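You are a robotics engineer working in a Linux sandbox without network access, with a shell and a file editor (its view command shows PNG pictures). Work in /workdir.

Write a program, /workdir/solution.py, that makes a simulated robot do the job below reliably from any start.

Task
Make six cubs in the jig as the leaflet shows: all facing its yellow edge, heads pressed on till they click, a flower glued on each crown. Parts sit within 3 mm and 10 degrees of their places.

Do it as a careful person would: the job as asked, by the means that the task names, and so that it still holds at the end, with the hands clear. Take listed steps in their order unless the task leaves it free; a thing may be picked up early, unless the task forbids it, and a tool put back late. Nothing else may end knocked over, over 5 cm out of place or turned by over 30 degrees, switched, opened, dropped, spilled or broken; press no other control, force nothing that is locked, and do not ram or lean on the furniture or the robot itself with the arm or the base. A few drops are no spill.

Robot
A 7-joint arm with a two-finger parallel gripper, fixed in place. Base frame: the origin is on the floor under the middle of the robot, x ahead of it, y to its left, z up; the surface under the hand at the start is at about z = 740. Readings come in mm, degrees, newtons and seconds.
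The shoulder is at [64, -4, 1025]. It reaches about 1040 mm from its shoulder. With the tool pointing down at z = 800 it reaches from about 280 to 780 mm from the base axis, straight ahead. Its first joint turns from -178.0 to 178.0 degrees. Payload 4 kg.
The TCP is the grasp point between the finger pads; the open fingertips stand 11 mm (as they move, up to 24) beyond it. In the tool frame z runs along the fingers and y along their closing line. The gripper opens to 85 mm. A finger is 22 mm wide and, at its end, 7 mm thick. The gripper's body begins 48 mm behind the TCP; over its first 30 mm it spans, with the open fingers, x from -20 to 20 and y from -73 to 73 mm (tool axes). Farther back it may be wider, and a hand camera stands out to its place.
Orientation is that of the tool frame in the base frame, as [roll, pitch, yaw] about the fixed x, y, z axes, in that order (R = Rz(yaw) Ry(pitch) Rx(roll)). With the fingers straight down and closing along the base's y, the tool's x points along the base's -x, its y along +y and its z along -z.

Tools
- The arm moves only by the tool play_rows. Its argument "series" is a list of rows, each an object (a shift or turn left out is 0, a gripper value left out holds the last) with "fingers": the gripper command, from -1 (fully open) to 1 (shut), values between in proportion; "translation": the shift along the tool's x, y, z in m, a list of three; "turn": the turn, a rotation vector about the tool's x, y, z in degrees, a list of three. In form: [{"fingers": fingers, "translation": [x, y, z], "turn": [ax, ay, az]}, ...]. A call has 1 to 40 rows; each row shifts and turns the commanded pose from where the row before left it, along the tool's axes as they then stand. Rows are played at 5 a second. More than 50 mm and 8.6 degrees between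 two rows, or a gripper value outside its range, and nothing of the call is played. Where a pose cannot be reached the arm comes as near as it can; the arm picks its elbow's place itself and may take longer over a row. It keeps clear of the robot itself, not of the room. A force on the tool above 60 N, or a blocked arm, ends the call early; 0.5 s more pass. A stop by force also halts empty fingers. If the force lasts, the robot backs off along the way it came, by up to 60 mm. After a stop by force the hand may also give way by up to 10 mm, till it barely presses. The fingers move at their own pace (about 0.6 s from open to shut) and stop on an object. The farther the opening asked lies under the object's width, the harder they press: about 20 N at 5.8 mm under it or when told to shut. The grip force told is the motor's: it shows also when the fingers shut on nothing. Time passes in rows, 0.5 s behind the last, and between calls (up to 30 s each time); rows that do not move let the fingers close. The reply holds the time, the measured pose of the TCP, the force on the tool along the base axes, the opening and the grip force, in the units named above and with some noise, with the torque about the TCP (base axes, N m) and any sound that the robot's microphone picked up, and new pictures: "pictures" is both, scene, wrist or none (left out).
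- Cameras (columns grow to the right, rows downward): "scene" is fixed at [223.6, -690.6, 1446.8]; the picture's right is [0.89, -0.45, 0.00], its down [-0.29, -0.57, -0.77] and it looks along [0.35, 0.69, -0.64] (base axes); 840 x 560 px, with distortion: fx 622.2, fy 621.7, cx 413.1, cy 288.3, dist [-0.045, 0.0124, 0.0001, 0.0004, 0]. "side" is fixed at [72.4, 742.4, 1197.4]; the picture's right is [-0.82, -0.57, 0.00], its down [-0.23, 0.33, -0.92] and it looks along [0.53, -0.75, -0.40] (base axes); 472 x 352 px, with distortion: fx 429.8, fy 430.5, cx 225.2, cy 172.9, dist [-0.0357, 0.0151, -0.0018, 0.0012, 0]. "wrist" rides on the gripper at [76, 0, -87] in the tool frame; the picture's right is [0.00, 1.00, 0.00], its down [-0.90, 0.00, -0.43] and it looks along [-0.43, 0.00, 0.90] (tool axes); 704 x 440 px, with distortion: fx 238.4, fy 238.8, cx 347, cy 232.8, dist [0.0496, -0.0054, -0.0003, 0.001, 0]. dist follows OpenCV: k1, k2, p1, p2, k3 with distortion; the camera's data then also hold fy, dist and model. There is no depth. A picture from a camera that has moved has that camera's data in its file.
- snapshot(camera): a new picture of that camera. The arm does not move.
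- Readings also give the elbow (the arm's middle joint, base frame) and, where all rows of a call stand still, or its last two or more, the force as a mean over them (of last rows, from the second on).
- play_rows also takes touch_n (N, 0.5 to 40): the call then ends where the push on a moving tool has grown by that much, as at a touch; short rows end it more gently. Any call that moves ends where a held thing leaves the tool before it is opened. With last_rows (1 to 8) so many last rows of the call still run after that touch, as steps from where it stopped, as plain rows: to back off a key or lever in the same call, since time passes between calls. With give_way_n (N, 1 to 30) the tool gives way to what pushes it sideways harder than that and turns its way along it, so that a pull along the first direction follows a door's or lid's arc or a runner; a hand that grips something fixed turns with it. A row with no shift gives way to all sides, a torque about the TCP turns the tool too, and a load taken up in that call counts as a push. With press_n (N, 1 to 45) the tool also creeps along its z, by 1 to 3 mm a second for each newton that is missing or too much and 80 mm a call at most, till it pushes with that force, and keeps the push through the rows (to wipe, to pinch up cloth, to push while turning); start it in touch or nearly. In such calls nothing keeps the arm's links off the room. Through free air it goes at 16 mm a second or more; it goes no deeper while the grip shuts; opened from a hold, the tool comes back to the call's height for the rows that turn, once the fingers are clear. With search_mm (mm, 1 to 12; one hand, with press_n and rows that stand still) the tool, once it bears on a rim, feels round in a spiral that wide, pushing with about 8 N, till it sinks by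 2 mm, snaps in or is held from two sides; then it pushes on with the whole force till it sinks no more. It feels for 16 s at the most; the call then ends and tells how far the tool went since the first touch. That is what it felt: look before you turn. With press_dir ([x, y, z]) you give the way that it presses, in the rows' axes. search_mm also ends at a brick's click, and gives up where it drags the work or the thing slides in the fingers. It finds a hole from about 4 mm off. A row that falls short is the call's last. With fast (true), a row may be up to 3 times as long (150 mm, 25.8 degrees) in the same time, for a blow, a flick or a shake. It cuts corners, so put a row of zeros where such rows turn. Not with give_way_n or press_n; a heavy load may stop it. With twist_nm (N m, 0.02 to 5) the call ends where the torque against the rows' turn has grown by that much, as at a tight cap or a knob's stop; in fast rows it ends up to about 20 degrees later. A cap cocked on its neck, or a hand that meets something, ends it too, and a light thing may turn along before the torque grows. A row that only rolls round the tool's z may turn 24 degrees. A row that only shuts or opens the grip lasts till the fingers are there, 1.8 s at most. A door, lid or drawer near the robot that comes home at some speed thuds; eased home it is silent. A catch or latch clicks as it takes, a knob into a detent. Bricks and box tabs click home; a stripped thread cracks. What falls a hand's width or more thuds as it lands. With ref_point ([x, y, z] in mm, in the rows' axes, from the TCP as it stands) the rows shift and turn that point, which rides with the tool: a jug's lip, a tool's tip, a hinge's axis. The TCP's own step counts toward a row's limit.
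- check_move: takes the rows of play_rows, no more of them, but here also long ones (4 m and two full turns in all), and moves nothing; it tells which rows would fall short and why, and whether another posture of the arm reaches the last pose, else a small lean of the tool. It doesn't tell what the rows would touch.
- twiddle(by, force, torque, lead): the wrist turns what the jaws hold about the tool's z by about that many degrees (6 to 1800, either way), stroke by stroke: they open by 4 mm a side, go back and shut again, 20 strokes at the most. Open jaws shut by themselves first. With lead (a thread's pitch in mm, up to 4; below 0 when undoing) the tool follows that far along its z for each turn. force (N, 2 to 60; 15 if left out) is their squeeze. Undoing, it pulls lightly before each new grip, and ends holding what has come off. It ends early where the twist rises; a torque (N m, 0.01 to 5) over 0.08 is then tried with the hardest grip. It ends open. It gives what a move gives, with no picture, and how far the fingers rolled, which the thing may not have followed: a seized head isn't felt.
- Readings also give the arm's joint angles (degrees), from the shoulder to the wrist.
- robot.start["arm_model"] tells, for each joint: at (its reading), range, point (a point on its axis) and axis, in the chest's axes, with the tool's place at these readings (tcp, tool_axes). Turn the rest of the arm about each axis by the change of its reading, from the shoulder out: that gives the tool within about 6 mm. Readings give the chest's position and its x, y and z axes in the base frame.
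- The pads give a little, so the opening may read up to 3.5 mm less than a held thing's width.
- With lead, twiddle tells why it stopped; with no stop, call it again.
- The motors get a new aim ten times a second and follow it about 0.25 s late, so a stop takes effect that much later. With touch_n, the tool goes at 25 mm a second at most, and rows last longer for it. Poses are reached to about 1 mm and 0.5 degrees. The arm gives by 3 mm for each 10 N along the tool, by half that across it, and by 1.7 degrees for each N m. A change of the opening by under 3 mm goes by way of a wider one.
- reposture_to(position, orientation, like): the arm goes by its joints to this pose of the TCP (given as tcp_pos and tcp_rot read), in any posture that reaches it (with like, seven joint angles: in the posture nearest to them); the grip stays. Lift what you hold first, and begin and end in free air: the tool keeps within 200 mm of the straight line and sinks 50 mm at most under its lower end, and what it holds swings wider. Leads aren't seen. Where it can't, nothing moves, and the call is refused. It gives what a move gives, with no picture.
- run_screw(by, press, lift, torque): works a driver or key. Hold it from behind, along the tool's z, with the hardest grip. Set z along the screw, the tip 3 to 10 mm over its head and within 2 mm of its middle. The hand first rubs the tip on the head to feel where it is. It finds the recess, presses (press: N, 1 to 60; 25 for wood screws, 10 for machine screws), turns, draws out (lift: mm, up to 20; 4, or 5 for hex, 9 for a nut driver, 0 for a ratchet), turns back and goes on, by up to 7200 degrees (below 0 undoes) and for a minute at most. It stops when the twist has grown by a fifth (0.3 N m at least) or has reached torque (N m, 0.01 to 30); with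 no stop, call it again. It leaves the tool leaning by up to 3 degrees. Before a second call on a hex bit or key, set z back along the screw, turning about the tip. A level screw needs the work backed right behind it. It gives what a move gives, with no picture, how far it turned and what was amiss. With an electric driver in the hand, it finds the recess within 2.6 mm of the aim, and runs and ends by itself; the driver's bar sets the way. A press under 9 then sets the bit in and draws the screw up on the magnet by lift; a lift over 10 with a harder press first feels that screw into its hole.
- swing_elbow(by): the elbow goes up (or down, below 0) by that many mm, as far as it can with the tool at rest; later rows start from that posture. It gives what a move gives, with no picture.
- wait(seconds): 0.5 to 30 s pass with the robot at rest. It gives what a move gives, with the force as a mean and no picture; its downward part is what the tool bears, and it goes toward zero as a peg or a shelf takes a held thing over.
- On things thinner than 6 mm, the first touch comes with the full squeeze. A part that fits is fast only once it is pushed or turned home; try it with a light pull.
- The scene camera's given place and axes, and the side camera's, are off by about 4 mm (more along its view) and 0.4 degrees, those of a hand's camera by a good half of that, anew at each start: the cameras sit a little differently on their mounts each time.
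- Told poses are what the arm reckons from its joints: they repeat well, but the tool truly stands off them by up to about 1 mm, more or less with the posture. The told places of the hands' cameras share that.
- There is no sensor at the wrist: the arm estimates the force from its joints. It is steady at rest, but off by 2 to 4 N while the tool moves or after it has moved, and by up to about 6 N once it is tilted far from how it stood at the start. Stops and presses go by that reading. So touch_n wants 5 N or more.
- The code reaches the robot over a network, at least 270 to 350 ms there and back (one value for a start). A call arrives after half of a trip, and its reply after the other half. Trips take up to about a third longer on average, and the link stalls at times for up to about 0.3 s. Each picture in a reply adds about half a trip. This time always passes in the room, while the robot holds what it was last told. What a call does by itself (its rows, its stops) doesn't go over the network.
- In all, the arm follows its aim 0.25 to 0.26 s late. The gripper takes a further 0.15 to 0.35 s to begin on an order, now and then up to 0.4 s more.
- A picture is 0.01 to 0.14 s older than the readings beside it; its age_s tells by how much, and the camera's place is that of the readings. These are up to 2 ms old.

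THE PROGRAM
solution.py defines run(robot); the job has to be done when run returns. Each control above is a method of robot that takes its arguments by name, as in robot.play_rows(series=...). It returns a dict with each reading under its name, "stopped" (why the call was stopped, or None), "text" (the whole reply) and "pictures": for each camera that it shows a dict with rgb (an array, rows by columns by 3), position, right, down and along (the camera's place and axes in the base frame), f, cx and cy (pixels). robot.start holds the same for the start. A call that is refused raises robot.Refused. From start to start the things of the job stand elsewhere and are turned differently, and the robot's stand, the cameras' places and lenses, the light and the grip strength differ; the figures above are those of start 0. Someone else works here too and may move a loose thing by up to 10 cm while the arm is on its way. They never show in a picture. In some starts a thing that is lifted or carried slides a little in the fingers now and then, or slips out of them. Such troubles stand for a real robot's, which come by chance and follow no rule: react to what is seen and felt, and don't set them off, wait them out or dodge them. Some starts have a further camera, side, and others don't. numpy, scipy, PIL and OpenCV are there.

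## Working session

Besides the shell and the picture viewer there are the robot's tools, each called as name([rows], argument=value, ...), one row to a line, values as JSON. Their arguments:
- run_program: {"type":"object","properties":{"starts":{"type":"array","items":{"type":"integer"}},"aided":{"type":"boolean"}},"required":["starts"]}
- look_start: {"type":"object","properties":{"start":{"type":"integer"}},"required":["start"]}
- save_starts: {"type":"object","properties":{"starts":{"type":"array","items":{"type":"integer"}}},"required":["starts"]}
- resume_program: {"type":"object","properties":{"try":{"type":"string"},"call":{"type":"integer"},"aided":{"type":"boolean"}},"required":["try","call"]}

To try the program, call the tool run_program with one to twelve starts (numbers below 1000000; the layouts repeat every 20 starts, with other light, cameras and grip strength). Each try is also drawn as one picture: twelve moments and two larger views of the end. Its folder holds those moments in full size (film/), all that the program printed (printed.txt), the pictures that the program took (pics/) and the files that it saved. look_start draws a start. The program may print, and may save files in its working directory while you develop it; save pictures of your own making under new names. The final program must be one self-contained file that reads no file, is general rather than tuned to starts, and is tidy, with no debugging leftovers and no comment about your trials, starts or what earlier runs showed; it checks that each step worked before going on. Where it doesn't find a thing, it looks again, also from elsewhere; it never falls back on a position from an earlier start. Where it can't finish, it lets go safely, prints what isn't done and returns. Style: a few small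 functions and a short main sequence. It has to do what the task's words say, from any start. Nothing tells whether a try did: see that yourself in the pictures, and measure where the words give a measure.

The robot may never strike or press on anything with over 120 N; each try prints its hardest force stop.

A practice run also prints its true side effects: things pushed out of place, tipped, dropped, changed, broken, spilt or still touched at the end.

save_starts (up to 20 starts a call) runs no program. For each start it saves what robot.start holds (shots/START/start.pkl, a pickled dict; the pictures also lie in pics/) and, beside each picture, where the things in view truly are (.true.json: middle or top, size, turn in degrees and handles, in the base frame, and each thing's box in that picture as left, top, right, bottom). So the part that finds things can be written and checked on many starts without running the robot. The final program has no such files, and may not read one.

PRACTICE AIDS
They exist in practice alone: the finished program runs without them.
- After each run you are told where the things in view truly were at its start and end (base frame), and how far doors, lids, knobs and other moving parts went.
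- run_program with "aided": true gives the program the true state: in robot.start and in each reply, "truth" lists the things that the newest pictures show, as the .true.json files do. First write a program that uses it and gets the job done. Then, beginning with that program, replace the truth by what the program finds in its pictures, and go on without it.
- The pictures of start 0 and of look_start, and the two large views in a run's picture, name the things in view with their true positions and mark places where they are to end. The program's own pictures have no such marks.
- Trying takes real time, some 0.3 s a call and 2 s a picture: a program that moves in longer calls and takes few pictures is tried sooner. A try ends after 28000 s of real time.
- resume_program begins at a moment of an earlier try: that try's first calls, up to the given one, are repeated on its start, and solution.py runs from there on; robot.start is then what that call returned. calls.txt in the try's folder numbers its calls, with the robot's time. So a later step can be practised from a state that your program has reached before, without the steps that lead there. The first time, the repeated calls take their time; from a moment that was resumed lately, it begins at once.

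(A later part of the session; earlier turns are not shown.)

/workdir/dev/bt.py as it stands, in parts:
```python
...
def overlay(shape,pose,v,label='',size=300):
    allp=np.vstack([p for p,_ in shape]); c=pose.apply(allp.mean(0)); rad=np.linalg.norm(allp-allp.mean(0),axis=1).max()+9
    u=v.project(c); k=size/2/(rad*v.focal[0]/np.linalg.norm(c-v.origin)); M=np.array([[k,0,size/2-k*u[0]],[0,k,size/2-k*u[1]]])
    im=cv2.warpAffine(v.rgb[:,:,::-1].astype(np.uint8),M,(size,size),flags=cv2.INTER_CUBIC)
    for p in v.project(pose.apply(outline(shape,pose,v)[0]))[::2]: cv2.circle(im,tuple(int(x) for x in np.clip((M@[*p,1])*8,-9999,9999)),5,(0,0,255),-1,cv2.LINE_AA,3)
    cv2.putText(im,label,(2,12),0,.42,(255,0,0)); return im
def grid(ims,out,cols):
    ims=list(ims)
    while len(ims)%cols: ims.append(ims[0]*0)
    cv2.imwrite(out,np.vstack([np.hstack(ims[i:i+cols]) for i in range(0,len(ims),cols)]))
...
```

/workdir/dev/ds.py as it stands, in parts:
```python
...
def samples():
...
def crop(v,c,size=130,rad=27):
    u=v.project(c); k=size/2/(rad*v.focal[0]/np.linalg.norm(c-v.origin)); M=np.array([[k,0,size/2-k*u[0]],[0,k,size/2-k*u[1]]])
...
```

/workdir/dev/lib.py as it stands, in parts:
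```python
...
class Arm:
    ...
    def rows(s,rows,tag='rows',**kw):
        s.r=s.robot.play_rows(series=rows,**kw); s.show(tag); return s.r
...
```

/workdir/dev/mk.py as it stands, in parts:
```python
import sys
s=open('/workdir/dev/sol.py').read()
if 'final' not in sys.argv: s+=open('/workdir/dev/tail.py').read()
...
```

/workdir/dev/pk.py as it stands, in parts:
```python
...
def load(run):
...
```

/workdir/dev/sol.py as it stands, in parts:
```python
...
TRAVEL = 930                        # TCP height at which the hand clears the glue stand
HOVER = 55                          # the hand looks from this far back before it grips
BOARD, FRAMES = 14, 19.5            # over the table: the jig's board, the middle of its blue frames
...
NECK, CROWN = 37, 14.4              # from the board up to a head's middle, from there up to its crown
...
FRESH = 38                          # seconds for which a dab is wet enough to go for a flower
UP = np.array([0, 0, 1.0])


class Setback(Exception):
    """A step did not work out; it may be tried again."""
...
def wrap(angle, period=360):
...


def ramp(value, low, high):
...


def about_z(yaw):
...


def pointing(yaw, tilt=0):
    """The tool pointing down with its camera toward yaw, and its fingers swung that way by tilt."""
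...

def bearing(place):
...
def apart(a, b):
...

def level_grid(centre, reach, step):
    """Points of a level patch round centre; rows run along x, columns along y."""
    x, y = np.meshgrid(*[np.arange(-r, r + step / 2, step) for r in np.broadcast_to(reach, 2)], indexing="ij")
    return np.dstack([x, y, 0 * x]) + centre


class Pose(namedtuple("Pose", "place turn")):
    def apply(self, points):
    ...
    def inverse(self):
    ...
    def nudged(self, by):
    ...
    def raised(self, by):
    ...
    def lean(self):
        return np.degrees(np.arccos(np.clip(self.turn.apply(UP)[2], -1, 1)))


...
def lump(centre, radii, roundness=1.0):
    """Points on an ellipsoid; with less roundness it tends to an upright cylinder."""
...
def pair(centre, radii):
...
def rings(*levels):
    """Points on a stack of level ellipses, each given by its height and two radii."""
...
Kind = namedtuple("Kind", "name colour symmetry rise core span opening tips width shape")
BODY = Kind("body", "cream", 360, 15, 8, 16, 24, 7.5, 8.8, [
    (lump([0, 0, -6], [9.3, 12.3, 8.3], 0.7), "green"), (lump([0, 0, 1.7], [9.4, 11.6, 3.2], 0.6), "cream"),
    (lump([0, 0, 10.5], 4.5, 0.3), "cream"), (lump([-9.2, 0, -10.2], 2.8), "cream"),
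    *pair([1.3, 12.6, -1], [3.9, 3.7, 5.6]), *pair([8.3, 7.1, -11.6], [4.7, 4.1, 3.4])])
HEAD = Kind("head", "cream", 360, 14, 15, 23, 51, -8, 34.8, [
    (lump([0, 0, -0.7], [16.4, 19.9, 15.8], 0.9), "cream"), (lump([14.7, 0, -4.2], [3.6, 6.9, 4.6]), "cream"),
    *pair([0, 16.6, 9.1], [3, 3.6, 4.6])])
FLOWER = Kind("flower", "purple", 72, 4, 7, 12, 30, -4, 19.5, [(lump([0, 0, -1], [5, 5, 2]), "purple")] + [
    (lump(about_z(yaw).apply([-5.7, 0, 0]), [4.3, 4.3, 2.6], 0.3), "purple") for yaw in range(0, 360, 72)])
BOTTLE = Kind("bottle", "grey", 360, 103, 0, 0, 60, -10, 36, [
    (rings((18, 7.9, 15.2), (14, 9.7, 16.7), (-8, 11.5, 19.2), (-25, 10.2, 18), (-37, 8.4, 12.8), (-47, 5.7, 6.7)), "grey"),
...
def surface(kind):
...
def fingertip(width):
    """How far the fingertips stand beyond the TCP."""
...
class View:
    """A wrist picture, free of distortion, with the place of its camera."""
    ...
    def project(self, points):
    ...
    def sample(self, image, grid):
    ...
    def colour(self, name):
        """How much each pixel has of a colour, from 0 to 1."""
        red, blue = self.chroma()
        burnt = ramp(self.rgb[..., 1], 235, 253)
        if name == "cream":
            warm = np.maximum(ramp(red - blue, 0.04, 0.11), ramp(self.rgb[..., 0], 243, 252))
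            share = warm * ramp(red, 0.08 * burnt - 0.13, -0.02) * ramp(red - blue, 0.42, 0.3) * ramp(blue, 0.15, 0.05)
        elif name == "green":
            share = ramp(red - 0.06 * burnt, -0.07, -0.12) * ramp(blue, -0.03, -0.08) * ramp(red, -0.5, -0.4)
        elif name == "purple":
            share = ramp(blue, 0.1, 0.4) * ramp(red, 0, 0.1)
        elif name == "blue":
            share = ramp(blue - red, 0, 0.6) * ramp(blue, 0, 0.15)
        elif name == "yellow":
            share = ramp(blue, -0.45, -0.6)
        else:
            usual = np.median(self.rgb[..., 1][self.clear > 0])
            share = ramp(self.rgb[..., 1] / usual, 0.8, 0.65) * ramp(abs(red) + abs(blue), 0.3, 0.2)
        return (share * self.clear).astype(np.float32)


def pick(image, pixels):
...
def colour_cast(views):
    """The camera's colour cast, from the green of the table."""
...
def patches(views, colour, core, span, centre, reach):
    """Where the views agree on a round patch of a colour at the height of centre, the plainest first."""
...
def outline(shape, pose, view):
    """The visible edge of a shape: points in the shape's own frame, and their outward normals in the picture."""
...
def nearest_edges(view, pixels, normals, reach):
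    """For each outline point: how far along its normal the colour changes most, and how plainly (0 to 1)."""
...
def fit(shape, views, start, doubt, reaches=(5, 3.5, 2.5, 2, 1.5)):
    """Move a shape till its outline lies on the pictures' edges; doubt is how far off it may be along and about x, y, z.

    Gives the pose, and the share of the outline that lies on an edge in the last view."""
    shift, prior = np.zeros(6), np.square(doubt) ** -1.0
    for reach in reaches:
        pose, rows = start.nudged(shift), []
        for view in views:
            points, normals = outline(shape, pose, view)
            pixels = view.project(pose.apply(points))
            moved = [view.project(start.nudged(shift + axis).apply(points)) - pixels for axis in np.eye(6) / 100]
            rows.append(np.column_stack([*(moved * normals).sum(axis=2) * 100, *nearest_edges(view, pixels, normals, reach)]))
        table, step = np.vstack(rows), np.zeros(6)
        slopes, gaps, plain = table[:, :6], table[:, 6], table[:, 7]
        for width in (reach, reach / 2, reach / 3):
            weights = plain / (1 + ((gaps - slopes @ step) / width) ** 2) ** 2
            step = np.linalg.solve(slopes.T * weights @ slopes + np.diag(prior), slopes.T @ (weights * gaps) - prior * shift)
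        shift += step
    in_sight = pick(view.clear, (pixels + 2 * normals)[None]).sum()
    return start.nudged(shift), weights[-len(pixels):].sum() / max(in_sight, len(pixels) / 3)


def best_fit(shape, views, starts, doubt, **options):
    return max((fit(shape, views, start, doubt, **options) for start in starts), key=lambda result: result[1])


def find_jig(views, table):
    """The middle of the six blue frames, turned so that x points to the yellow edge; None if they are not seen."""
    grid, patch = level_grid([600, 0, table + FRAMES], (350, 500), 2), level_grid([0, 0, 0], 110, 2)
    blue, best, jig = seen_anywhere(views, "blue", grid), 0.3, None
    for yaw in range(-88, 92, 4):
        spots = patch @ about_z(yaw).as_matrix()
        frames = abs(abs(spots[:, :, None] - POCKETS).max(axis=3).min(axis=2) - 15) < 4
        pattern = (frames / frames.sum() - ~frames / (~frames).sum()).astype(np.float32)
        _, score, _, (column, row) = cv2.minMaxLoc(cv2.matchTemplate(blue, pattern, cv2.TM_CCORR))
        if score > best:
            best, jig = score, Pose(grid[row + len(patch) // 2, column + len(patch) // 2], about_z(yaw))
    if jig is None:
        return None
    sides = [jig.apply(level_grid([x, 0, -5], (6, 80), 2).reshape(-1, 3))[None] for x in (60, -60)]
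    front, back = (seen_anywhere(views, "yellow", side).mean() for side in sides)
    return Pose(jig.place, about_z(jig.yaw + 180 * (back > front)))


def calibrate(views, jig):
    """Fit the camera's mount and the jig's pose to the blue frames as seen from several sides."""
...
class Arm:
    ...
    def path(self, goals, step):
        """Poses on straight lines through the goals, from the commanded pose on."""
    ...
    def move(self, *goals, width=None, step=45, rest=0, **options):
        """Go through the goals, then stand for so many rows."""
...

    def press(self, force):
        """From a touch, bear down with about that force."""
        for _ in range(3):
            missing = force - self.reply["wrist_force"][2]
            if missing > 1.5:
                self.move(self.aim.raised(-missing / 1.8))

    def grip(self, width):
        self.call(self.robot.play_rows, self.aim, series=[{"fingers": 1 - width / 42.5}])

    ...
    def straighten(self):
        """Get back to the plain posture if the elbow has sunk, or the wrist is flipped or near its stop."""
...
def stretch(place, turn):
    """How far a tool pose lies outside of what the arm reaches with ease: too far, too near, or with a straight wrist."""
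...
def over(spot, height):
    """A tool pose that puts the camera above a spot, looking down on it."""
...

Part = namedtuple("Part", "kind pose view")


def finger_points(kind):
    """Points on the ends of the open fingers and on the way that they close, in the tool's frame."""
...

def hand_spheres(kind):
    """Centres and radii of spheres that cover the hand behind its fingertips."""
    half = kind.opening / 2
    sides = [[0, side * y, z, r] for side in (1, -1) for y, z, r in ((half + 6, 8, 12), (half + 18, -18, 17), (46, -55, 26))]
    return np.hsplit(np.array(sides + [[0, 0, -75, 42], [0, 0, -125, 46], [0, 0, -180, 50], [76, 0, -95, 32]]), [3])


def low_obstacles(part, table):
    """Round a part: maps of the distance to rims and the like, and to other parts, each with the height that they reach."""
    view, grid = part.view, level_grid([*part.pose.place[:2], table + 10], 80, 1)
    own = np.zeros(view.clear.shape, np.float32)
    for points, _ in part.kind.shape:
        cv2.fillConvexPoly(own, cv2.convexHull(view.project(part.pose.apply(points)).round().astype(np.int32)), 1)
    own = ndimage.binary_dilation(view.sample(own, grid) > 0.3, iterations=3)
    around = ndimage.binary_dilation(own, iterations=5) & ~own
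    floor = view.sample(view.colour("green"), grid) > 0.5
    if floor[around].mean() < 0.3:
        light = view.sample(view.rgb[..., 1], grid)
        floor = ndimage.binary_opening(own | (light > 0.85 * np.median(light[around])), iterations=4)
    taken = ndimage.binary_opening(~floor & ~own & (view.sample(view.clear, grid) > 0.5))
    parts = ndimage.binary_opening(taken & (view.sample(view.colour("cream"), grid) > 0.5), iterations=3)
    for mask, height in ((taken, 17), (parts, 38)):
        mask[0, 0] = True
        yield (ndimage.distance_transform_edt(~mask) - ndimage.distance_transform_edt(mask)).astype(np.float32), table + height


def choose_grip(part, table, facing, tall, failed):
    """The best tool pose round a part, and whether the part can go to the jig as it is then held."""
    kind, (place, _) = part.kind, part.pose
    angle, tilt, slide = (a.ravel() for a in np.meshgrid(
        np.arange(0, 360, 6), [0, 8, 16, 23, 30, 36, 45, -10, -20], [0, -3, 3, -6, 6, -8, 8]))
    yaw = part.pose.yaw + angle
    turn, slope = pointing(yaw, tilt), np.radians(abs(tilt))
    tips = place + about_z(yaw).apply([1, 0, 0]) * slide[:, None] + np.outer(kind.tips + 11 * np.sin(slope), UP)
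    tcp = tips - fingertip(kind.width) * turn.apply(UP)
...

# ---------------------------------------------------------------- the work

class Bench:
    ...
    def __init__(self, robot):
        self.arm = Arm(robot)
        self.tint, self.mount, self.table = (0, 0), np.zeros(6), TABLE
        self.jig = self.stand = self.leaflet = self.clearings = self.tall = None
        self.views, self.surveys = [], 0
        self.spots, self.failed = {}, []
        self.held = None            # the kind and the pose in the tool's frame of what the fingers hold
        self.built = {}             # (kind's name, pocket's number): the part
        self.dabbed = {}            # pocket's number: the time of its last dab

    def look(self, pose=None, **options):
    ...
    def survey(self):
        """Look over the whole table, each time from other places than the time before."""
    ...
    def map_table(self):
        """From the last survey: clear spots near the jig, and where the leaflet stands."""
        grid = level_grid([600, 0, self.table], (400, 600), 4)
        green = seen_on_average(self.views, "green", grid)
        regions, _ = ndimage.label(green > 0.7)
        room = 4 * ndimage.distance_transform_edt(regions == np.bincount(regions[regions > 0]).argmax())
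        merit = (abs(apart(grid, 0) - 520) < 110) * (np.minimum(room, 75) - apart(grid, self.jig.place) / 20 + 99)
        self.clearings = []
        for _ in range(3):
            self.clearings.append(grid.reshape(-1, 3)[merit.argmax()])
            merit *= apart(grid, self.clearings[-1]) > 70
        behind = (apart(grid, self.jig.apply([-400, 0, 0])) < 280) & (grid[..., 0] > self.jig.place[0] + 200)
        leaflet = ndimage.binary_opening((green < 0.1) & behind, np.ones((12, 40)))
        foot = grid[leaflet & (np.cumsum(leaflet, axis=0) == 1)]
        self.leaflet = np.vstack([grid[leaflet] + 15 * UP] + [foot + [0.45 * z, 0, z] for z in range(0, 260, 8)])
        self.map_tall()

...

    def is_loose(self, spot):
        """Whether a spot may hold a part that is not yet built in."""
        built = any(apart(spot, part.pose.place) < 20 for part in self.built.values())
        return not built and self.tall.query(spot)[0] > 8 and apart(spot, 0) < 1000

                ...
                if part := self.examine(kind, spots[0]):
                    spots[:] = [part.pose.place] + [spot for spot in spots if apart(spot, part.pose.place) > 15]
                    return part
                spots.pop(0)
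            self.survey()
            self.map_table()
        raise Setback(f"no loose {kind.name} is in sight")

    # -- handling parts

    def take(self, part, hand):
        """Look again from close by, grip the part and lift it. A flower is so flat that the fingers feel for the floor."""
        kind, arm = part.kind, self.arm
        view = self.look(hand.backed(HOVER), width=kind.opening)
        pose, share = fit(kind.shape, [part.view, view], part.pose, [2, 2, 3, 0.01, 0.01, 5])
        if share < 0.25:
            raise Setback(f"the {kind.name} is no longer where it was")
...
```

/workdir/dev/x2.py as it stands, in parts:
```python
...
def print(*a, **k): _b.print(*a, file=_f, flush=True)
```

View /workdir/dev/a.png

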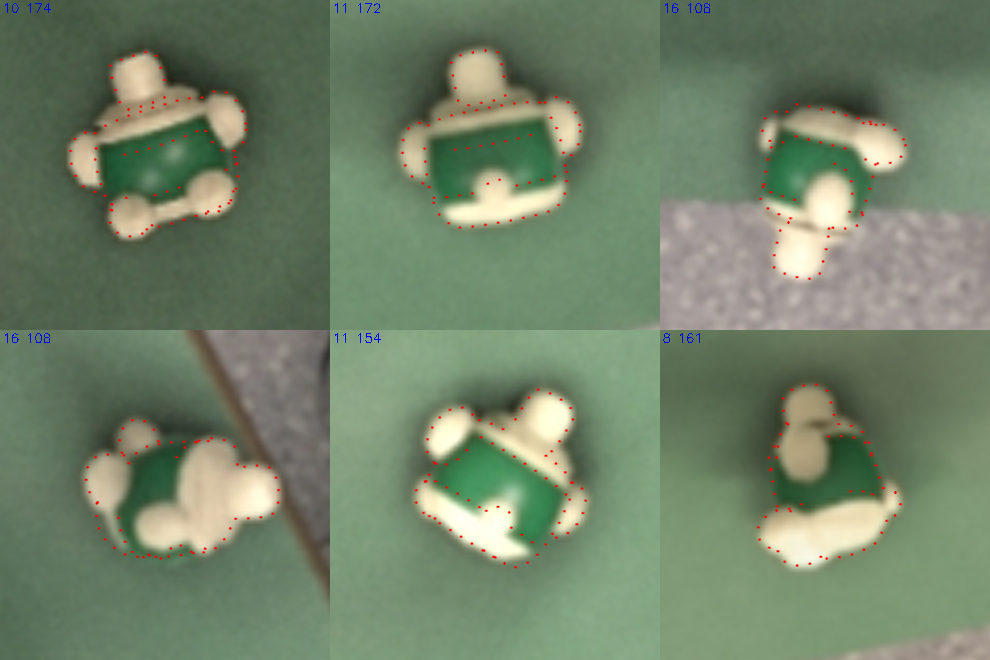

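```bash
cd /workdir/dev; cat > us.py <<'EOF'
from ds import *
def uprights():
    """examine / take / see_held / check pictures with the logged pose"""
    if os.path.exists('/tmp/us.pkl'): return pickle.load(open('/tmp/us.pkl','rb'))
    out=[]
    for run in sorted(glob.glob('/workdir/runs/018_*')+glob.glob('/workdir/runs/020_start8')):
        run=run.split('/')[-1]
        if run in('018_start8',): continue
        t=open(f'/workdir/runs/{run}/dbg.txt').read(); D=load(run)
        V=[View(D[n],(0,0),np.zeros(6)) for n in range(2,10)]; tint=colour_cast(V)
        for v in V: v.tint=tint
        close=[View(d,tint,np.zeros(6)) for d in D.values() if d['where'][:2]==['look','get_bearings']]
        mount,jig=calibrate(V+close,find_jig(V,740)); n=0
        for l in t.split('\n'):
            m=re.match(r'(\d+) t\d',l)
            if m: n=int(m[1])
            m=re.match(r'\s+fit (\w+) (body|head|flower) \[(.*?)\] yaw (\S+) lean \S+ share (\S+) \| true (\[.*?\]) yaw (\S+) tilt (\d+)',l)
            if m and n in D: out.append(dict(run=run[9:],n=n,who=m[1],kind=m[2],c=np.array(ast.literal_eval(m[6])),yaw=float(m[7]),tilt=int(m[8]),share=float(m[5]),reps=[D[n]],tint=tint,mount=mount))
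    import random; random.seed(1); random.shuffle(out); cnt={}; keep=[]
    for s in out:
        k=(s['who'],s['kind']); cnt[k]=cnt.get(k,0)+1
        if cnt[k]<=45: keep.append(s)
    pickle.dump(keep,open('/tmp/us.pkl','wb')); return keep
EOF
cat > t3.py <<'EOF'
from us import *
U=uprights(); S=samples()
def mottle(v,c,r):
    g=level_grid(c,r,0.5); L=np.log(v.sample(cv2.GaussianBlur(v.rgb.mean(axis=2),(0,0),0.5),g)+4); ok=apart(g,c)<=r
    A=np.c_[np.ones(ok.sum()),(g-c)[ok][:,:2]]; res=L[ok]-A@np.linalg.lstsq(A,L[ok],rcond=None)[0]
    return res.std()*100
ims=[]
for kind,K,r,h in (('flower',FLOWER,5.5,2),('head',HEAD,10,13)):
  for name,L in (('up top',[(s,0) for s in U if s['kind']==kind and s['who']=='examine' and s['tilt']<5]),('flip top',[(s,0) for s in S if s['kind']==kind and s['tilt']==180]),
               ('up close',[(s,0) for s in U if s['kind']==kind and s['who']=='take' and s['tilt']<5]),('flip close',[(s,i) for s in S if s['kind']==kind and s['tilt']==180 for i in range(1,len(s['reps']))])):
    out=[]
    for s,i in L:
        v=View(s['reps'][i],s['tint'],s['mount'])
        p,sh=best_fit(K.shape,[v],[Pose(s['c'],about_z(y)) for y in range(0,K.symmetry,24)] if 'flip' in name else [Pose(s['c'],about_z(s['yaw']))],[5,5,.3,.01,.01,20],reaches=(8,5,3.5,2.5,2,1.5))
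        out.append((mottle(v,p.place+h*UP,r),sh,v,p))
    out.sort(key=lambda x:x[0]); print(kind,name,np.round([o[0] for o in out],1)[[0,1,2,len(out)//2,-3,-2,-1]],'share',np.round(np.percentile([o[1] for o in out],[0,50,100])*100))
    if kind=='flower': ims+=[crop(o[2],o[3].place,130,14) for o in out[:4]+out[-3:]]
grid(ims,'a.png',7)
EOF
python t3.py
```

```text
flower up top [ 2.4  3.1  3.1  6.   9.3 11.7 22.4] share [26. 73. 83.]
flower flip top [0.3 0.4 0.6 0.8 0.9 1.  1. ] share [44. 66. 87.]
flower up close [ 5.4  5.5  6.3  7.8 17.1 17.3 37.6] share [27. 60. 74.]
flower flip close [0.7 0.8 0.8 1.1 1.6 1.6 2. ] share [46. 70. 80.]
head up top [0.2 0.3 0.5 1.2 2.5 2.7 2.8] share [58. 72. 79.]
head flip top [22.4 47.5 61.5 61.5 47.5 61.5 63.6] share [44. 54. 60.]
head up close [0.3 0.3 1.  2.4 4.4 4.7 5.1] share [42. 66. 78.]
head flip close [41.3 51.8 57.4 60.3 60.4 71.2 73.7] share [40. 48. 61.]
```

View /workdir/dev/a.png

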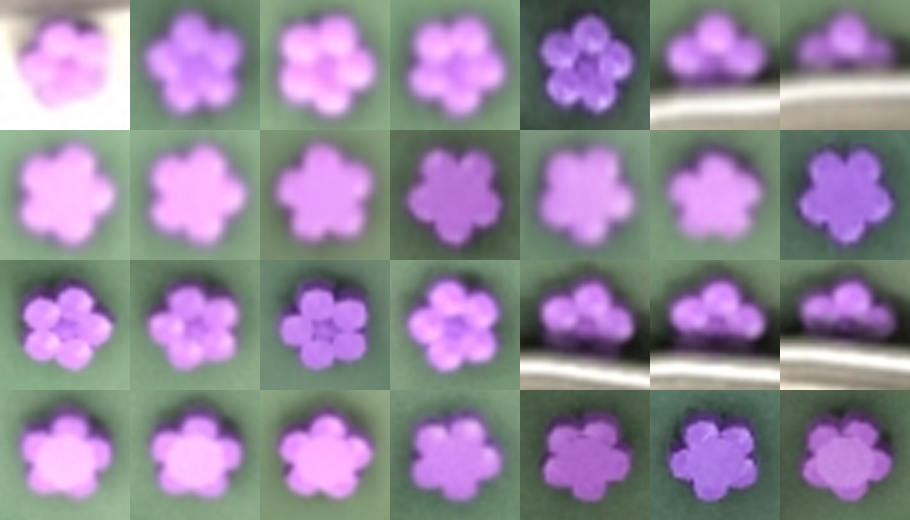

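```bash
cd /workdir/dev; cp sol.py sol_v4.py; python - <<'EOF'
s=open('sol.py').read()
def rep(a,b,n=1):
    global s
    assert s.count(a)>=1,a
    s=s.replace(a,b) if n==0 else s.replace(a,b,n)
def between(a,b,new):
    global s
    i=s.index(a); j=s.index(b,i); s=s[:i]+new+s[j:]

rep('''UP = np.array([0, 0, 1.0])
''','''TILTS = np.arange(-36, 61)          # what the hand can take on close over the table
UP = np.array([0, 0, 1.0])
''')
rep('''def level_grid(''','''def off_vertical(direction):
    return np.degrees(np.arccos(np.clip(direction[..., 2], -1, 1)))


def each_of(*choices):
    """All combinations of the choices, as one flat array for each."""
    return (values.ravel() for values in np.meshgrid(*choices))


def placed(points, places, turns):
    """The same points in each of many poses."""
    return points @ turns.as_matrix().transpose(0, 2, 1) + places[:, None]


def level_grid(''')
rep('''        return np.degrees(np.arccos(np.clip(self.turn.apply(UP)[2], -1, 1)))''','''        return off_vertical(self.turn.apply(UP))''')
rep('''    (lump([0, 0, -6], [9.3, 12.3, 8.3], 0.7), "green"), (lump([0, 0, 1.7], [9.4, 11.6, 3.2], 0.6), "cream"),
''','''    (rings((-11.3, 8.8, 11.6), (-5, 9.5, 12.4), (1.5, 9, 11.4)), "green"), (rings((-15, 7.6, 10.2), (-11.5, 8.7, 11.5)), "cream"),
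    (rings((1.7, 9.4, 11.6), (4, 8, 10), (5.5, 5.5, 7)), "cream"),
''')
rep('''    *pair([0, 16.6, 9.1], [3, 3.6, 4.6])])''','''    *pair([0, 16.6, 9.1], [3, 3.6, 4.6]), (rings((-14, 5, 6.5)), "dark")])''')
rep('''BOTTLE = Kind(''','''TOPPLED = {"body": BODY._replace(opening=48, tips=-7, width=17), "head": HEAD._replace(opening=56, tips=-10, width=28),
           "flower": FLOWER._replace(opening=32, width=6)}
BOTTLE = Kind(''')
rep('Kind("body", "cream"','Kind("body", "cub"'); rep('Kind("head", "cream"','Kind("head", "cub"')
rep('''        if name == "cream":
            warm = np.maximum(ramp(red - blue, 0.04, 0.11), ramp(self.rgb[..., 0], 243, 252))
            share = warm * ramp(red, 0.08 * burnt - 0.13, -0.02) * ramp(red - blue, 0.42, 0.3) * ramp(blue, 0.15, 0.05)
''','''        if name == "cub":
            warm = np.maximum(ramp(red - blue, 0.04, 0.11), ramp(self.rgb[..., 0], 243, 252))
            fur = warm * ramp(red, 0.08 * burnt - 0.13, -0.02) * ramp(red - blue, 0.42, 0.3) * ramp(blue, 0.15, 0.05)
            shirt = ramp(red, -0.4, -0.55) * ramp(blue, -0.1, -0.2)
            share = np.maximum(fur, shirt)
''')
rep('view.colour("cream")','view.colour("cub")')
rep('''    Gives the pose, and the share of the outline that lies on an edge in the last view."""''','''    Gives the pose, and the share of the outline that lies on an edge (its harmonic mean over the views)."""''')
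between('''        pose, rows = start.nudged(shift), []''','def best_fit','''        pose, rows, in_sight = start.nudged(shift), [], []
        for view in views:
            points, normals = outline(shape, pose, view)
            pixels = view.project(pose.apply(points))
            moved = [view.project(start.nudged(shift + axis).apply(points)) - pixels for axis in np.eye(6) / 100]
            rows.append(np.column_stack([*(moved * normals).sum(axis=2) * 100, *nearest_edges(view, pixels, normals, reach)]))
            in_sight.append(max(pick(view.clear, (pixels + 2 * normals)[None]).sum(), len(pixels) / 3))
        table, step = np.vstack(rows), np.zeros(6)
        slopes, gaps, plain = table[:, :6], table[:, 6], table[:, 7]
        for width in (reach, reach / 2, reach / 3):
            weights = plain / (1 + ((gaps - slopes @ step) / width) ** 2) ** 2
            step = np.linalg.solve(slopes.T * weights @ slopes + np.diag(prior), slopes.T @ (weights * gaps) - prior * shift)
        shift += step
    on_edges = np.add.reduceat(weights, np.cumsum([0] + [len(row) for row in rows[:-1]]))
    return start.nudged(shift), 1 / np.mean(in_sight / (on_edges + 0.01))


''')
rep('''def find_jig(''','''def mottle(view, pose, height, radius):
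    """How unevenly bright a disc across a part's axis is, in per cent."""
    disc = level_grid([0, 0, height], radius, 0.5)
    disc = disc[apart(disc, 0) <= radius]
    light = np.log(view.sample(cv2.GaussianBlur(view.rgb.mean(axis=2), (0, 0), 0.5), pose.apply(disc)[None])[0] + 4)
    return 100 * np.std(light - disc @ np.linalg.lstsq(disc, light, rcond=None)[0])


def standing(kind, place, view):
    """The part that stands upright at a place, or None. Turned over, a head shows its socket and a flower is plain."""
    starts = [Pose(place, about_z(yaw)) for yaw in range(0, kind.symmetry, 24)]
    pose, share = best_fit(kind.shape, [view], starts, [5, 5, 0.3, 0.01, 0.01, 20], reaches=(8, 5, 3.5, 2.5, 2, 1.5))
    turned_over = kind is HEAD and mottle(view, pose, CROWN, 10) > 10 or kind is FLOWER and mottle(view, pose, 2, 5.5) < 1.9
    return Part(kind, pose, view, share) if share > 0.52 and not turned_over else None


def lying(kind, foot, views):
    """The part that rests on a spot in whatever way, or None."""
    rests = [(0, 0), (0, 180)] + [(side, lean) for side in range(0, 360, 90) for lean in (75, 115)]
    turns = [Rotation.from_euler("zyz", [*rest, yaw], degrees=True) for rest in rests for yaw in range(0, 360, 24)]
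    starts = [Pose(foot - turn.apply(surface(kind))[:, 2].min() * UP, turn) for turn in turns]
    pose, share = best_fit(kind.shape, views, starts, [4, 4, 3, 12, 12, 20], reaches=(9, 6, 4, 2.5, 1.5))
    if kind is FLOWER:
        facing = [pose.turn.apply(UP) @ (view.origin - pose.place) / np.linalg.norm(view.origin - pose.place) for view in views[1:]]
        best = np.argmax(np.abs(facing))
        if (mottle(views[1 + best], pose, 2 * np.sign(facing[best]), 5) > 3.2) != (facing[best] > 0):
            pose = Pose(pose.place, pose.turn * pointing(0))
    if share < 0.2:
        return None
    if pose.lean < 10:
        return Part(kind, Pose(pose.place, about_z(pose.yaw)), views[0], share)
    return Part(TOPPLED[kind.name], pose, views[0], share)


def find_jig(''')
rep('''Part = namedtuple("Part", "kind pose view")


''','')
rep('''BODY = Kind(''','''Part = namedtuple("Part", "kind pose view share")
BODY = Kind(''')
open('sol.py','w').write(s)
EOF
cat > t4.py <<'EOF'
from us import *
import time
from multiprocessing import Pool
U=uprights(); S=samples(); K={k.name:k for k in (BODY,HEAD,FLOWER)}
def job(s):
    cv2.setNumThreads(1); k=K[s['kind']]
    V=[View(d,s['tint'],s['mount']) for d in s['reps']]
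    near=sorted(patches(V[:1],k.colour,k.core,k.span,np.r_[s['c'][:2]+[7,-5],742+k.rise],130),key=lambda p:apart(p,s['c']))
    if not near or apart(near[0],s['c'])>15: return f"{s['run']}/{s['n']} {s['kind']} {s['tilt']} NOT SEEN",None
    up=best_fit(k.shape,V[:1],[Pose(near[0],about_z(y)) for y in range(0,k.symmetry,24)],[5,5,.3,.01,.01,20],reaches=(8,5,3.5,2.5,2,1.5))[1]
    t=time.time(); p=lying(k,near[0]-k.rise*UP,V)
    if p is None: return f"{s['run']}/{s['n']} {s['kind']} {s['tilt']} NO FIT",None
    return f"{s['run']}/{s['n']} {s['kind'][0]}{s['tilt']} up{up:.2f}{'!!' if standing(k,near[0],V[0]) else ''} -> {p.pose.lean:.0f} s{p.share:.2f} e{np.linalg.norm(p.pose.place-s['c']):.0f} {time.time()-t:.0f}s", overlay(k.shape,p.pose,V[1],f"{s['run']}/{s['n']} {s['tilt']} {p.pose.lean:.0f}",125)
J=[s for s in sorted(S,key=lambda s:(s['kind'],s['tilt'])) if len(s['reps'])==3]; J=[s for i,s in enumerate(J) if not(s['kind']=='flower' and s['tilt']==180 and i%3)]
with Pool(2) as P: R=P.map(job,J)
print(' | '.join(r[0] for r in R)); grid([r[1] for r in R if r[1] is not None],'a.png',10)
EOF
OMP_NUM_THREADS=1 python t4.py
```

```text
10/158 b49 up0.30 -> 48 s0.38 e1 11s | 16/108 b71 up0.27 -> 63 s0.29 e1 13s | 17/109 b71 up0.37 -> 72 s0.37 e2 12s | 17/168 b71 up0.28 -> 74 s0.37 e2 12s | 17/182 b71 up0.29 -> 73 s0.40 e2 14s | 18/150 b71 up0.23 -> 73 s0.35 e1 14s | 10/129 b107 up0.35 -> 111 s0.36 e1 10s | 10/174 b107 up0.30 -> 109 s0.38 e1 12s | 10/188 b107 up0.34 -> 109 s0.35 e2 13s | 16/157 b107 up0.32 -> 107 s0.34 e2 11s | 16/171 b107 up0.31 -> 107 s0.35 e2 12s | 17/125 b107 up0.32 -> 111 s0.41 e1 12s | 18/120 b107 up0.31 -> 111 s0.36 e1 10s | 18/136 b107 up0.25 -> 108 s0.35 e1 15s | 18/179 b107 up0.36 -> 109 s0.34 e1 14s | 11/154 b113 up0.31 -> 118 s0.26 e2 12s | 11/172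 b113 up0.26 -> 115 s0.32 e0 10s | 11/188 b113 up0.29 -> 116 s0.32 e1 11s | 17/154 b113 up0.35 -> 116 s0.44 e1 11s | 8/161 body 131 NO FIT | 17/40 f90 up0.22 -> 86 s0.40 e1 8s | 8/37 f90 up0.28 -> 81 s0.39 e2 7s | 10/85 f180 up0.85 -> 178 s0.74 e1 7s | 11/57 f180 up0.42 -> 176 s0.57 e1 5s | 16/56 f180 up0.60 -> 179 s0.58 e2 6s | 18/30 f180 up0.65 -> 178 s0.61 e1 7s | 8/52 f180 up0.69 -> 176 s0.71 e3 5s | 8/221 head 77 NOT SEEN | 17/213 h91 up0.35 -> 90 s0.51 e1 6s | 10/215 h107 up0.41 -> 107 s0.45 e1 6s | 11/262 h108 up0.35 -> 109 s0.47 e1 6s | 11/278 h108 up0.32 -> 109 s0.49 e1 5s | 17/270 h110 up0.42 -> 109 s0.49 e1 7s | 10/269 h123 up0.53!! -> 122 s0.49 e2 6s | 16/211 h123 up0.41 -> 123 s0.43 e3 7s | 16/225 h123 up0.42 -> 123 s0.39 e3 7s | 16/239 h123 up0.43 -> 123 s0.37 e3 6s | 16/255 h123 up0.42 -> 122 s0.37 e3 6s | 10/229 h146 up0.56 -> 42 s0.54 e2 8s | 11/233 h180 up0.59 -> 180 s0.59 e2 6s | 17/238 h180 up0.64 -> 177 s0.56 e2 6s | 17/254 h180 up0.63 -> 178 s0.56 e2 9s | 8/250 h180 up0.61 -> 179 s0.55 e3 6s
```

```bash
cd /workdir/dev; sed -i 's/for lean in (75, 115)\]/for lean in (75, 110, 140)]/; s/if share > 0.52 and not/if share > 0.56 and not/' sol.py; cat > t5.py <<'EOF'
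from us import *
import sol_v4 as old
U=uprights(); rng=np.random.default_rng(0)
for kind in ('body','head','flower'):
  for who in ('examine','take','see_held','check'):
    L=[s for s in U if s['kind']==kind and s['who']==who and s['tilt']<5]; line=f'{kind} {who} {len(L)}'
    for M in (old,sol) if kind!='flower' else (sol,):
        k=getattr(M,kind.upper()); R=[]; rng=np.random.default_rng(0)
        for s in L:
            v=View(s['reps'][0],s['tint'],s['mount']); t=about_z(s['yaw']); c=s['c']-t.apply([1.1*(kind!='flower'),0,0])
            p,sh=fit(k.shape,[v],Pose(c+np.r_[rng.normal(0,1.2,2),0],about_z(s['yaw']+rng.normal(0,4))),[3,3,.3,.01,.01,8])
            R.append([sh,*(p.place-c)[:2],wrap(p.yaw-s['yaw'],k.symmetry)])
        R=np.array(R); line+=f" | share {np.round(np.percentile(R[:,0],[0,10,50])*100)} sd {R[:,1:].std(0)} max {abs(R[:,1:]).max(0)}"
    print(line)
EOF
python t5.py
```

```text
body examine 45 | share [53. 58. 66.] sd [0.8 0.8 0.3] max [1.8 1.9 1. ] | share [50. 54. 63.] sd [0.8 0.8 0.3] max [1.8 2.  0.7]
body take 45 | share [42. 47. 52.] sd [0.8 0.9 0.5] max [2.2 1.9 1.2] | share [29. 37. 44.] sd [0.8 0.8 0.6] max [2.  1.9 1.4]
body see_held 45 | share [22. 29. 42.] sd [0.6 1.  1. ] max [1.2 1.9 2.9] | share [20. 27. 35.] sd [0.6 1.1 2.3] max [ 1.3  2.  11.3]
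body check 45 | share [12. 44. 49.] sd [0.6 1.  3.1] max [ 1.7  2.  20.9] | share [17. 32. 38.] sd [0.9 1.  2.3] max [ 4.6  2.1 14. ]
head examine 45 | share [60. 69. 73.] sd [0.6 0.9 0.6] max [2.5 2.2 1.2] | share [60. 69. 73.] sd [0.6 0.9 0.6] max [2.5 2.2 1.2]
head take 45 | share [42. 48. 66.] sd [0.7 0.9 0.5] max [2.3 1.8 1.2] | share [42. 48. 66.] sd [0.7 0.9 0.5] max [2.3 1.8 1.2]
head see_held 43 | share [16. 22. 35.] sd [0.5 0.9 1.6] max [1.2 1.8 3.6] | share [16. 22. 35.] sd [0.5 0.9 1.6] max [1.2 1.8 3.6]
head check 42 | share [45. 52. 61.] sd [0.5 0.9 0.5] max [1.2 1.9 1.4] | share [45. 52. 61.] sd [0.5 0.9 0.5] max [1.2 1.9 1.4]
flower examine 45 | share [24. 48. 72.] sd [0.8 1.  1.4] max [1.9 2.  6.4]
flower take 45 | share [31. 44. 60.] sd [0.8 1.  0.8] max [1.9 2.2 2.4]
flower see_held 44 | share [44. 45. 61.] sd [0.6 1.  0.7] max [1.9 2.1 2.6]
flower check 44 | share [30. 61. 67.] sd [0.8 1.  0.6] max [2.7 2.  1.8]
```

```bash
cd /workdir/dev; cat > ed.py <<'EOF'
s=open('/workdir/dev/sol.py').read()
def rep(a,b,n=1):
    global s
    assert s.count(a)>=1,a
    s=s.replace(a,b) if n==0 else s.replace(a,b,n)
def between(a,b,new):
    global s
    i=s.index(a); j=s.index(b,i); s=s[:i]+new+s[j:]
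def save(): open('/workdir/dev/sol.py','w').write(s)
EOF
python - <<'EOF'
from ed import *
between('''    (rings((-11.3, 8.8''','''    (lump([0, 0, 10.5]''','''    (lump([0, 0, -6], [9.3, 12.3, 8.3], 0.7), "green"), (lump([0, 0, 1.7], [9.4, 11.6, 3.2], 0.6), "cream"),
''')
rep(''', (rings((-14, 5, 6.5)), "dark")])''','])')
between('TOPPLED = {','BOTTLE = Kind','''SHIRT, HIPS = rings((-11.3, 8.8, 11.6), (-5, 9.5, 12.4), (1.5, 9, 11.4)), rings((-15, 7.6, 10.2), (-11.5, 8.7, 11.5))
TOPPLED = {"body": BODY._replace(opening=48, tips=-7, width=17, shape=[(SHIRT, "green"), (HIPS, "cream")] + BODY.shape[1:]),
           "head": HEAD._replace(opening=56, tips=-10, width=28, shape=HEAD.shape + [(rings((-14, 5, 6.5)), "dark")]),
           "flower": FLOWER._replace(opening=32, width=6)}
''')
rep('''    turned_over = kind is HEAD and mottle(view, pose, CROWN, 10) > 10 or kind is FLOWER and mottle(view, pose, 2, 5.5) < 1.9
    return Part(kind, pose, view, share) if share > 0.56 and not turned_over else None
''','''    if kind is HEAD:
        upright = share > 0.57 and mottle(view, pose, CROWN, 10) < 10
    else:
        upright = share > 0.44 and (kind is BODY or mottle(view, pose, 2, 5.5) > 1.9)
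    return Part(kind, pose, view, share) if upright else None
''')
rep('best_fit(kind.shape, views, starts, [4, 4, 3, 12','best_fit(TOPPLED[kind.name].shape, views, starts, [4, 4, 3, 12')

# ---- arm
between('    def press(self','    def grip(','''    def close_in(self, goal, before):
        """Go to a pose just before a goal; gives the goal, moved against the amount by which the arm strays sideways."""
        self.move(before)
        return Pose(goal.place + (before.place - self.pose.place) * [1, 1, 0], goal.turn)

    def press(self, goal, force):
        """From a touch, bear down at a pose with about that force."""
        for _ in range(3):
            missing = force - self.reply["wrist_force"][2]
            if missing > 1.5:
                self.move(goal.raised(self.aim.place[2] - goal.place[2] - missing / 1.8))

''')

# ---- grips
between('def hand_spheres(','def low_obstacles(','''def hand_spheres(kind):
    """Centres and radii of spheres that cover the hand behind its fingertips; the first four are on the fingers."""
    half = kind.opening / 2
    sides = [[0, side * y, z, r] for y, z, r in ((half + 6, 8, 12), (half + 18, -18, 17), (46, -55, 26)) for side in (1, -1)]
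    return np.array(sides + [[0, 0, -75, 42], [0, 0, -125, 46], [0, 0, -180, 50], [76, 0, -95, 32]])


def clearance(obstacles, spheres, places, turns):
    """For each of many tool poses: the least distance from the hand's spheres to the obstacles."""
    return (obstacles.query(placed(spheres[:, :3], places, turns), distance_upper_bound=75)[0] - spheres[:, 3]).min(axis=1)


''')
between('def low_obstacles(','    own = np.zeros','''def low_obstacles(part, floor):
    """Round a part: maps of the distance to rims and the like, and to other parts, each with the height that they reach."""
    view, grid = part.view, level_grid([*part.pose.place[:2], floor + 10], 80, 1)
''')
rep('''    floor = view.sample(view.colour("green"), grid) > 0.5
    if floor[around].mean() < 0.3:''','''    bare = view.sample(view.colour("green"), grid) > 0.5
    if bare[around].mean() < 0.3:''')
rep('floor = ndimage.binary_opening(own |','bare = ndimage.binary_opening(own |')
rep('binary_opening(~floor & ~own','binary_opening(~bare & ~own')
rep('astype(np.float32), table + height','astype(np.float32), floor + height')
between('def choose_grip(','# ---------------------------------------------------------------- the work','''def awkwardness(bench, kind, places, turns):
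    """For each of many tool poses: a cost for being near things, hard to reach, or like one that has failed."""
    spheres, back = hand_spheres(kind), places - HOVER * turns.apply(UP)
    room = np.minimum(*(clearance(bench.tall, spheres, tcp, turns) for tcp in (places, back))) / 2 - 3
    room = np.minimum(room, clearance(bench.low, spheres[4:], places, turns))
    yaw = bearing(turns.apply([1, 0, 0]).T)
    twist = abs(wrap(yaw - bearing(places.T)))
    reach = stretch(places, turns) + stretch(back * [1, 1, 0] + TRAVEL * UP, turns)
    cost = np.maximum(4 - room, 0) ** 2 + (twist / 80) ** 2 + 1e4 * (twist > 128) + 100 * reach
    for other in bench.failed:
        cost += 30 * (apart(places, other.place) < 12) * (abs(wrap(yaw - other.yaw, 180)) < 15)
    return cost


def choose_grip(bench, part):
    """The best tool pose round a part, and whether the part can go to the jig as it is then held."""
    kind, place = part.kind, part.pose.place
    angle, tilt, slide = each_of(np.arange(0, 360, 6), [0, 8, 16, 23, 30, 36, 45, 52, 60, -10, -20, -28, -36], [0, -3, 3, -6, 6, -8, 8])
    turn, slope = pointing(part.pose.yaw + angle, tilt), np.radians(abs(tilt))
    tips = place + about_z(part.pose.yaw + angle).apply([1, 0, 0]) * slide[:, None] + np.outer(kind.tips + 11 * np.sin(slope), UP)
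    tcp = tips - fingertip(kind.width) * turn.apply(UP)
    shallow = (11 * np.cos(slope) - slide * np.sign(tilt)) * np.tan(slope)
    fingers, room = placed(finger_points(kind), tcp, turn), np.full(len(tcp), 99.0)
    for distance, top in low_obstacles(part, bench.floor(place)):
        free = pick(distance, np.clip(fingers[..., 1::-1] - place[1::-1] + 80, 0, 160))
        room = np.minimum(room, np.where(fingers[..., 2] < top, free, 99).min(axis=1))
    up_in_hand = turn.inv().apply(part.pose.turn.apply(UP))
    lean_left = off_vertical(placed(up_in_hand, np.zeros((len(TILTS), 3)), pointing(0, TILTS))).min(axis=0)
    suits = {"body": abs(wrap(bench.jig.yaw + angle)) < 115, "head": angle % 180 == 90, "flower": angle % 36 == 18}[kind.name]
    direct = suits & (tilt == 0) & (abs(slide) <= 3) & (part.pose.lean < 10)
    cost = (awkwardness(bench, kind, tcp, turn) + np.maximum(4 - room, 0) ** 2 + 8 * ~direct + 0.1 * abs(tilt) + 0.4 * lean_left
            + 0.06 * slide ** 2 + (0.2 if kind.tips < -5 else 1.5) * shallow ** 2 + 4 * (kind.name == "flower") * ~suits)
    best = cost.argmin()
    return Pose(tcp[best], turn[best]), direct[best] and (room[best] > 2 or kind is not FLOWER)


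def choose_release(bench):
    """The tool pose that puts the held part on a clear spot, as upright as can be, or else fit to be turned further."""
    kind, held = bench.held
    number, twist, tilt = each_of(range(len(bench.clearings)), [0, -45, 45, -70, 70, -90, 90, -110, 110], TILTS)
    spot = np.array(bench.clearings)[number]
    turn = pointing(bearing(spot.T) + twist, tilt)
    lowest = placed(held.apply(surface(kind)), 0 * spot, turn)[..., 2].min(axis=1)
    tcp = spot - turn.apply(held.place) * [1, 1, 0] - np.outer(lowest, UP)
    up = turn.apply(held.turn.apply(UP))
    outward = abs((up * spot)[:, :2].sum(axis=1)) / apart(spot, 0)
    best = (awkwardness(bench, kind, tcp, turn) + off_vertical(up) + 20 * outward + number).argmin()
    return Pose(tcp[best], turn[best])


''')

# ---- bench
rep('self.clearings = self.tall = None','self.clearings = self.tall = self.low = None')
rep('''        self.clearings = []
''','''        self.low, self.clearings = cKDTree((grid + np.multiply.outer(room == 0, 28 * UP)).reshape(-1, 3)), []
''')
rep('"""From the last survey: clear spots near the jig, and where the leaflet stands."""','"""From the last survey: the table with the low things on it, clear spots near the jig, and the leaflet."""')
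between('    def is_loose(','    # -- handling parts','''    def floor(self, spot):
        """The height of what a part rests on at a spot."""
        return self.table + BOARD * (abs(self.jig.inverse().apply(spot)[:2]) < [72, 107]).all()

    def loose_spots(self, kind, views, centre, reach):
        """Spots on the floor where the views show something like a part that is not yet built in."""
        spots = patches(views, kind.colour, kind.core, kind.span, np.r_[centre[:2], self.floor(centre) + 2 + kind.rise], reach)
        return [np.r_[spot[:2], self.floor(spot) + 2] for spot in spots if self.tall.query(spot)[0] > 8 and apart(spot, 0) < 1000
                and all(apart(spot, part.pose.place) > 20 for part in self.built.values())]

    def examine(self, kind, spot):
        """Look down on a spot; gives the part of that kind at or near it, or None."""
        for _ in range(2):
            view = self.look(over(spot, self.table + 270), width=85)
            near = self.loose_spots(kind, [view], spot, 130)
            if not near:
                return None
            spot, aimed = min(near, key=lambda other: apart(other, spot)), spot
            if apart(spot, aimed) < 30:
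                break
        return standing(kind, spot + kind.rise * UP, view) or lying(kind, spot, [view] + self.look_round(spot))

    def look_round(self, spot):
        """Two slanting views of a spot, as far apart as the arm can take them."""
        twist, tilt = each_of(np.arange(-100, 101, 20), [-10, 0, 10, 20, 30])
        turns = pointing(bearing(spot) + twist, tilt)
        places = spot + 15 * UP - 85 * turns.apply(UP)
        cost = awkwardness(self, BOTTLE, places, turns) + 0.1 * tilt
        return [self.look(Pose(places[best], turns[best])) for best in ((cost + side * twist / 15).argmin() for side in (1, -1))]

    def find(self, kind):
        """A loose part of a kind, from the spots that the survey shows; a new survey when these run out."""
        self.arm.straighten()
        for _ in range(3):
            if not self.views:
                self.survey()
                self.map_table()
            if kind.name not in self.spots:
                left = sum(name == kind.name for name, _ in self.missing())
                self.spots[kind.name] = self.loose_spots(kind, self.views, np.array([580, 700, 0]) * [1, 0, 0], (380, 660))[:left + 2]
            spots = self.spots[kind.name]
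            while spots:
                if part := self.examine(kind, spots[0]):
                    spots[:] = [part.pose.place] + [spot for spot in spots[1:] if apart(spot, part.pose.place) > 15]
                    return part
                spots.pop(0)
            self.views = []
        raise Setback(f"no loose {kind.name} is in sight")

''')
save()
EOF
grep -n "def take" sol.py
```

```text
785:    def take(self, part, hand):
901:    def take_bottle(self):
```

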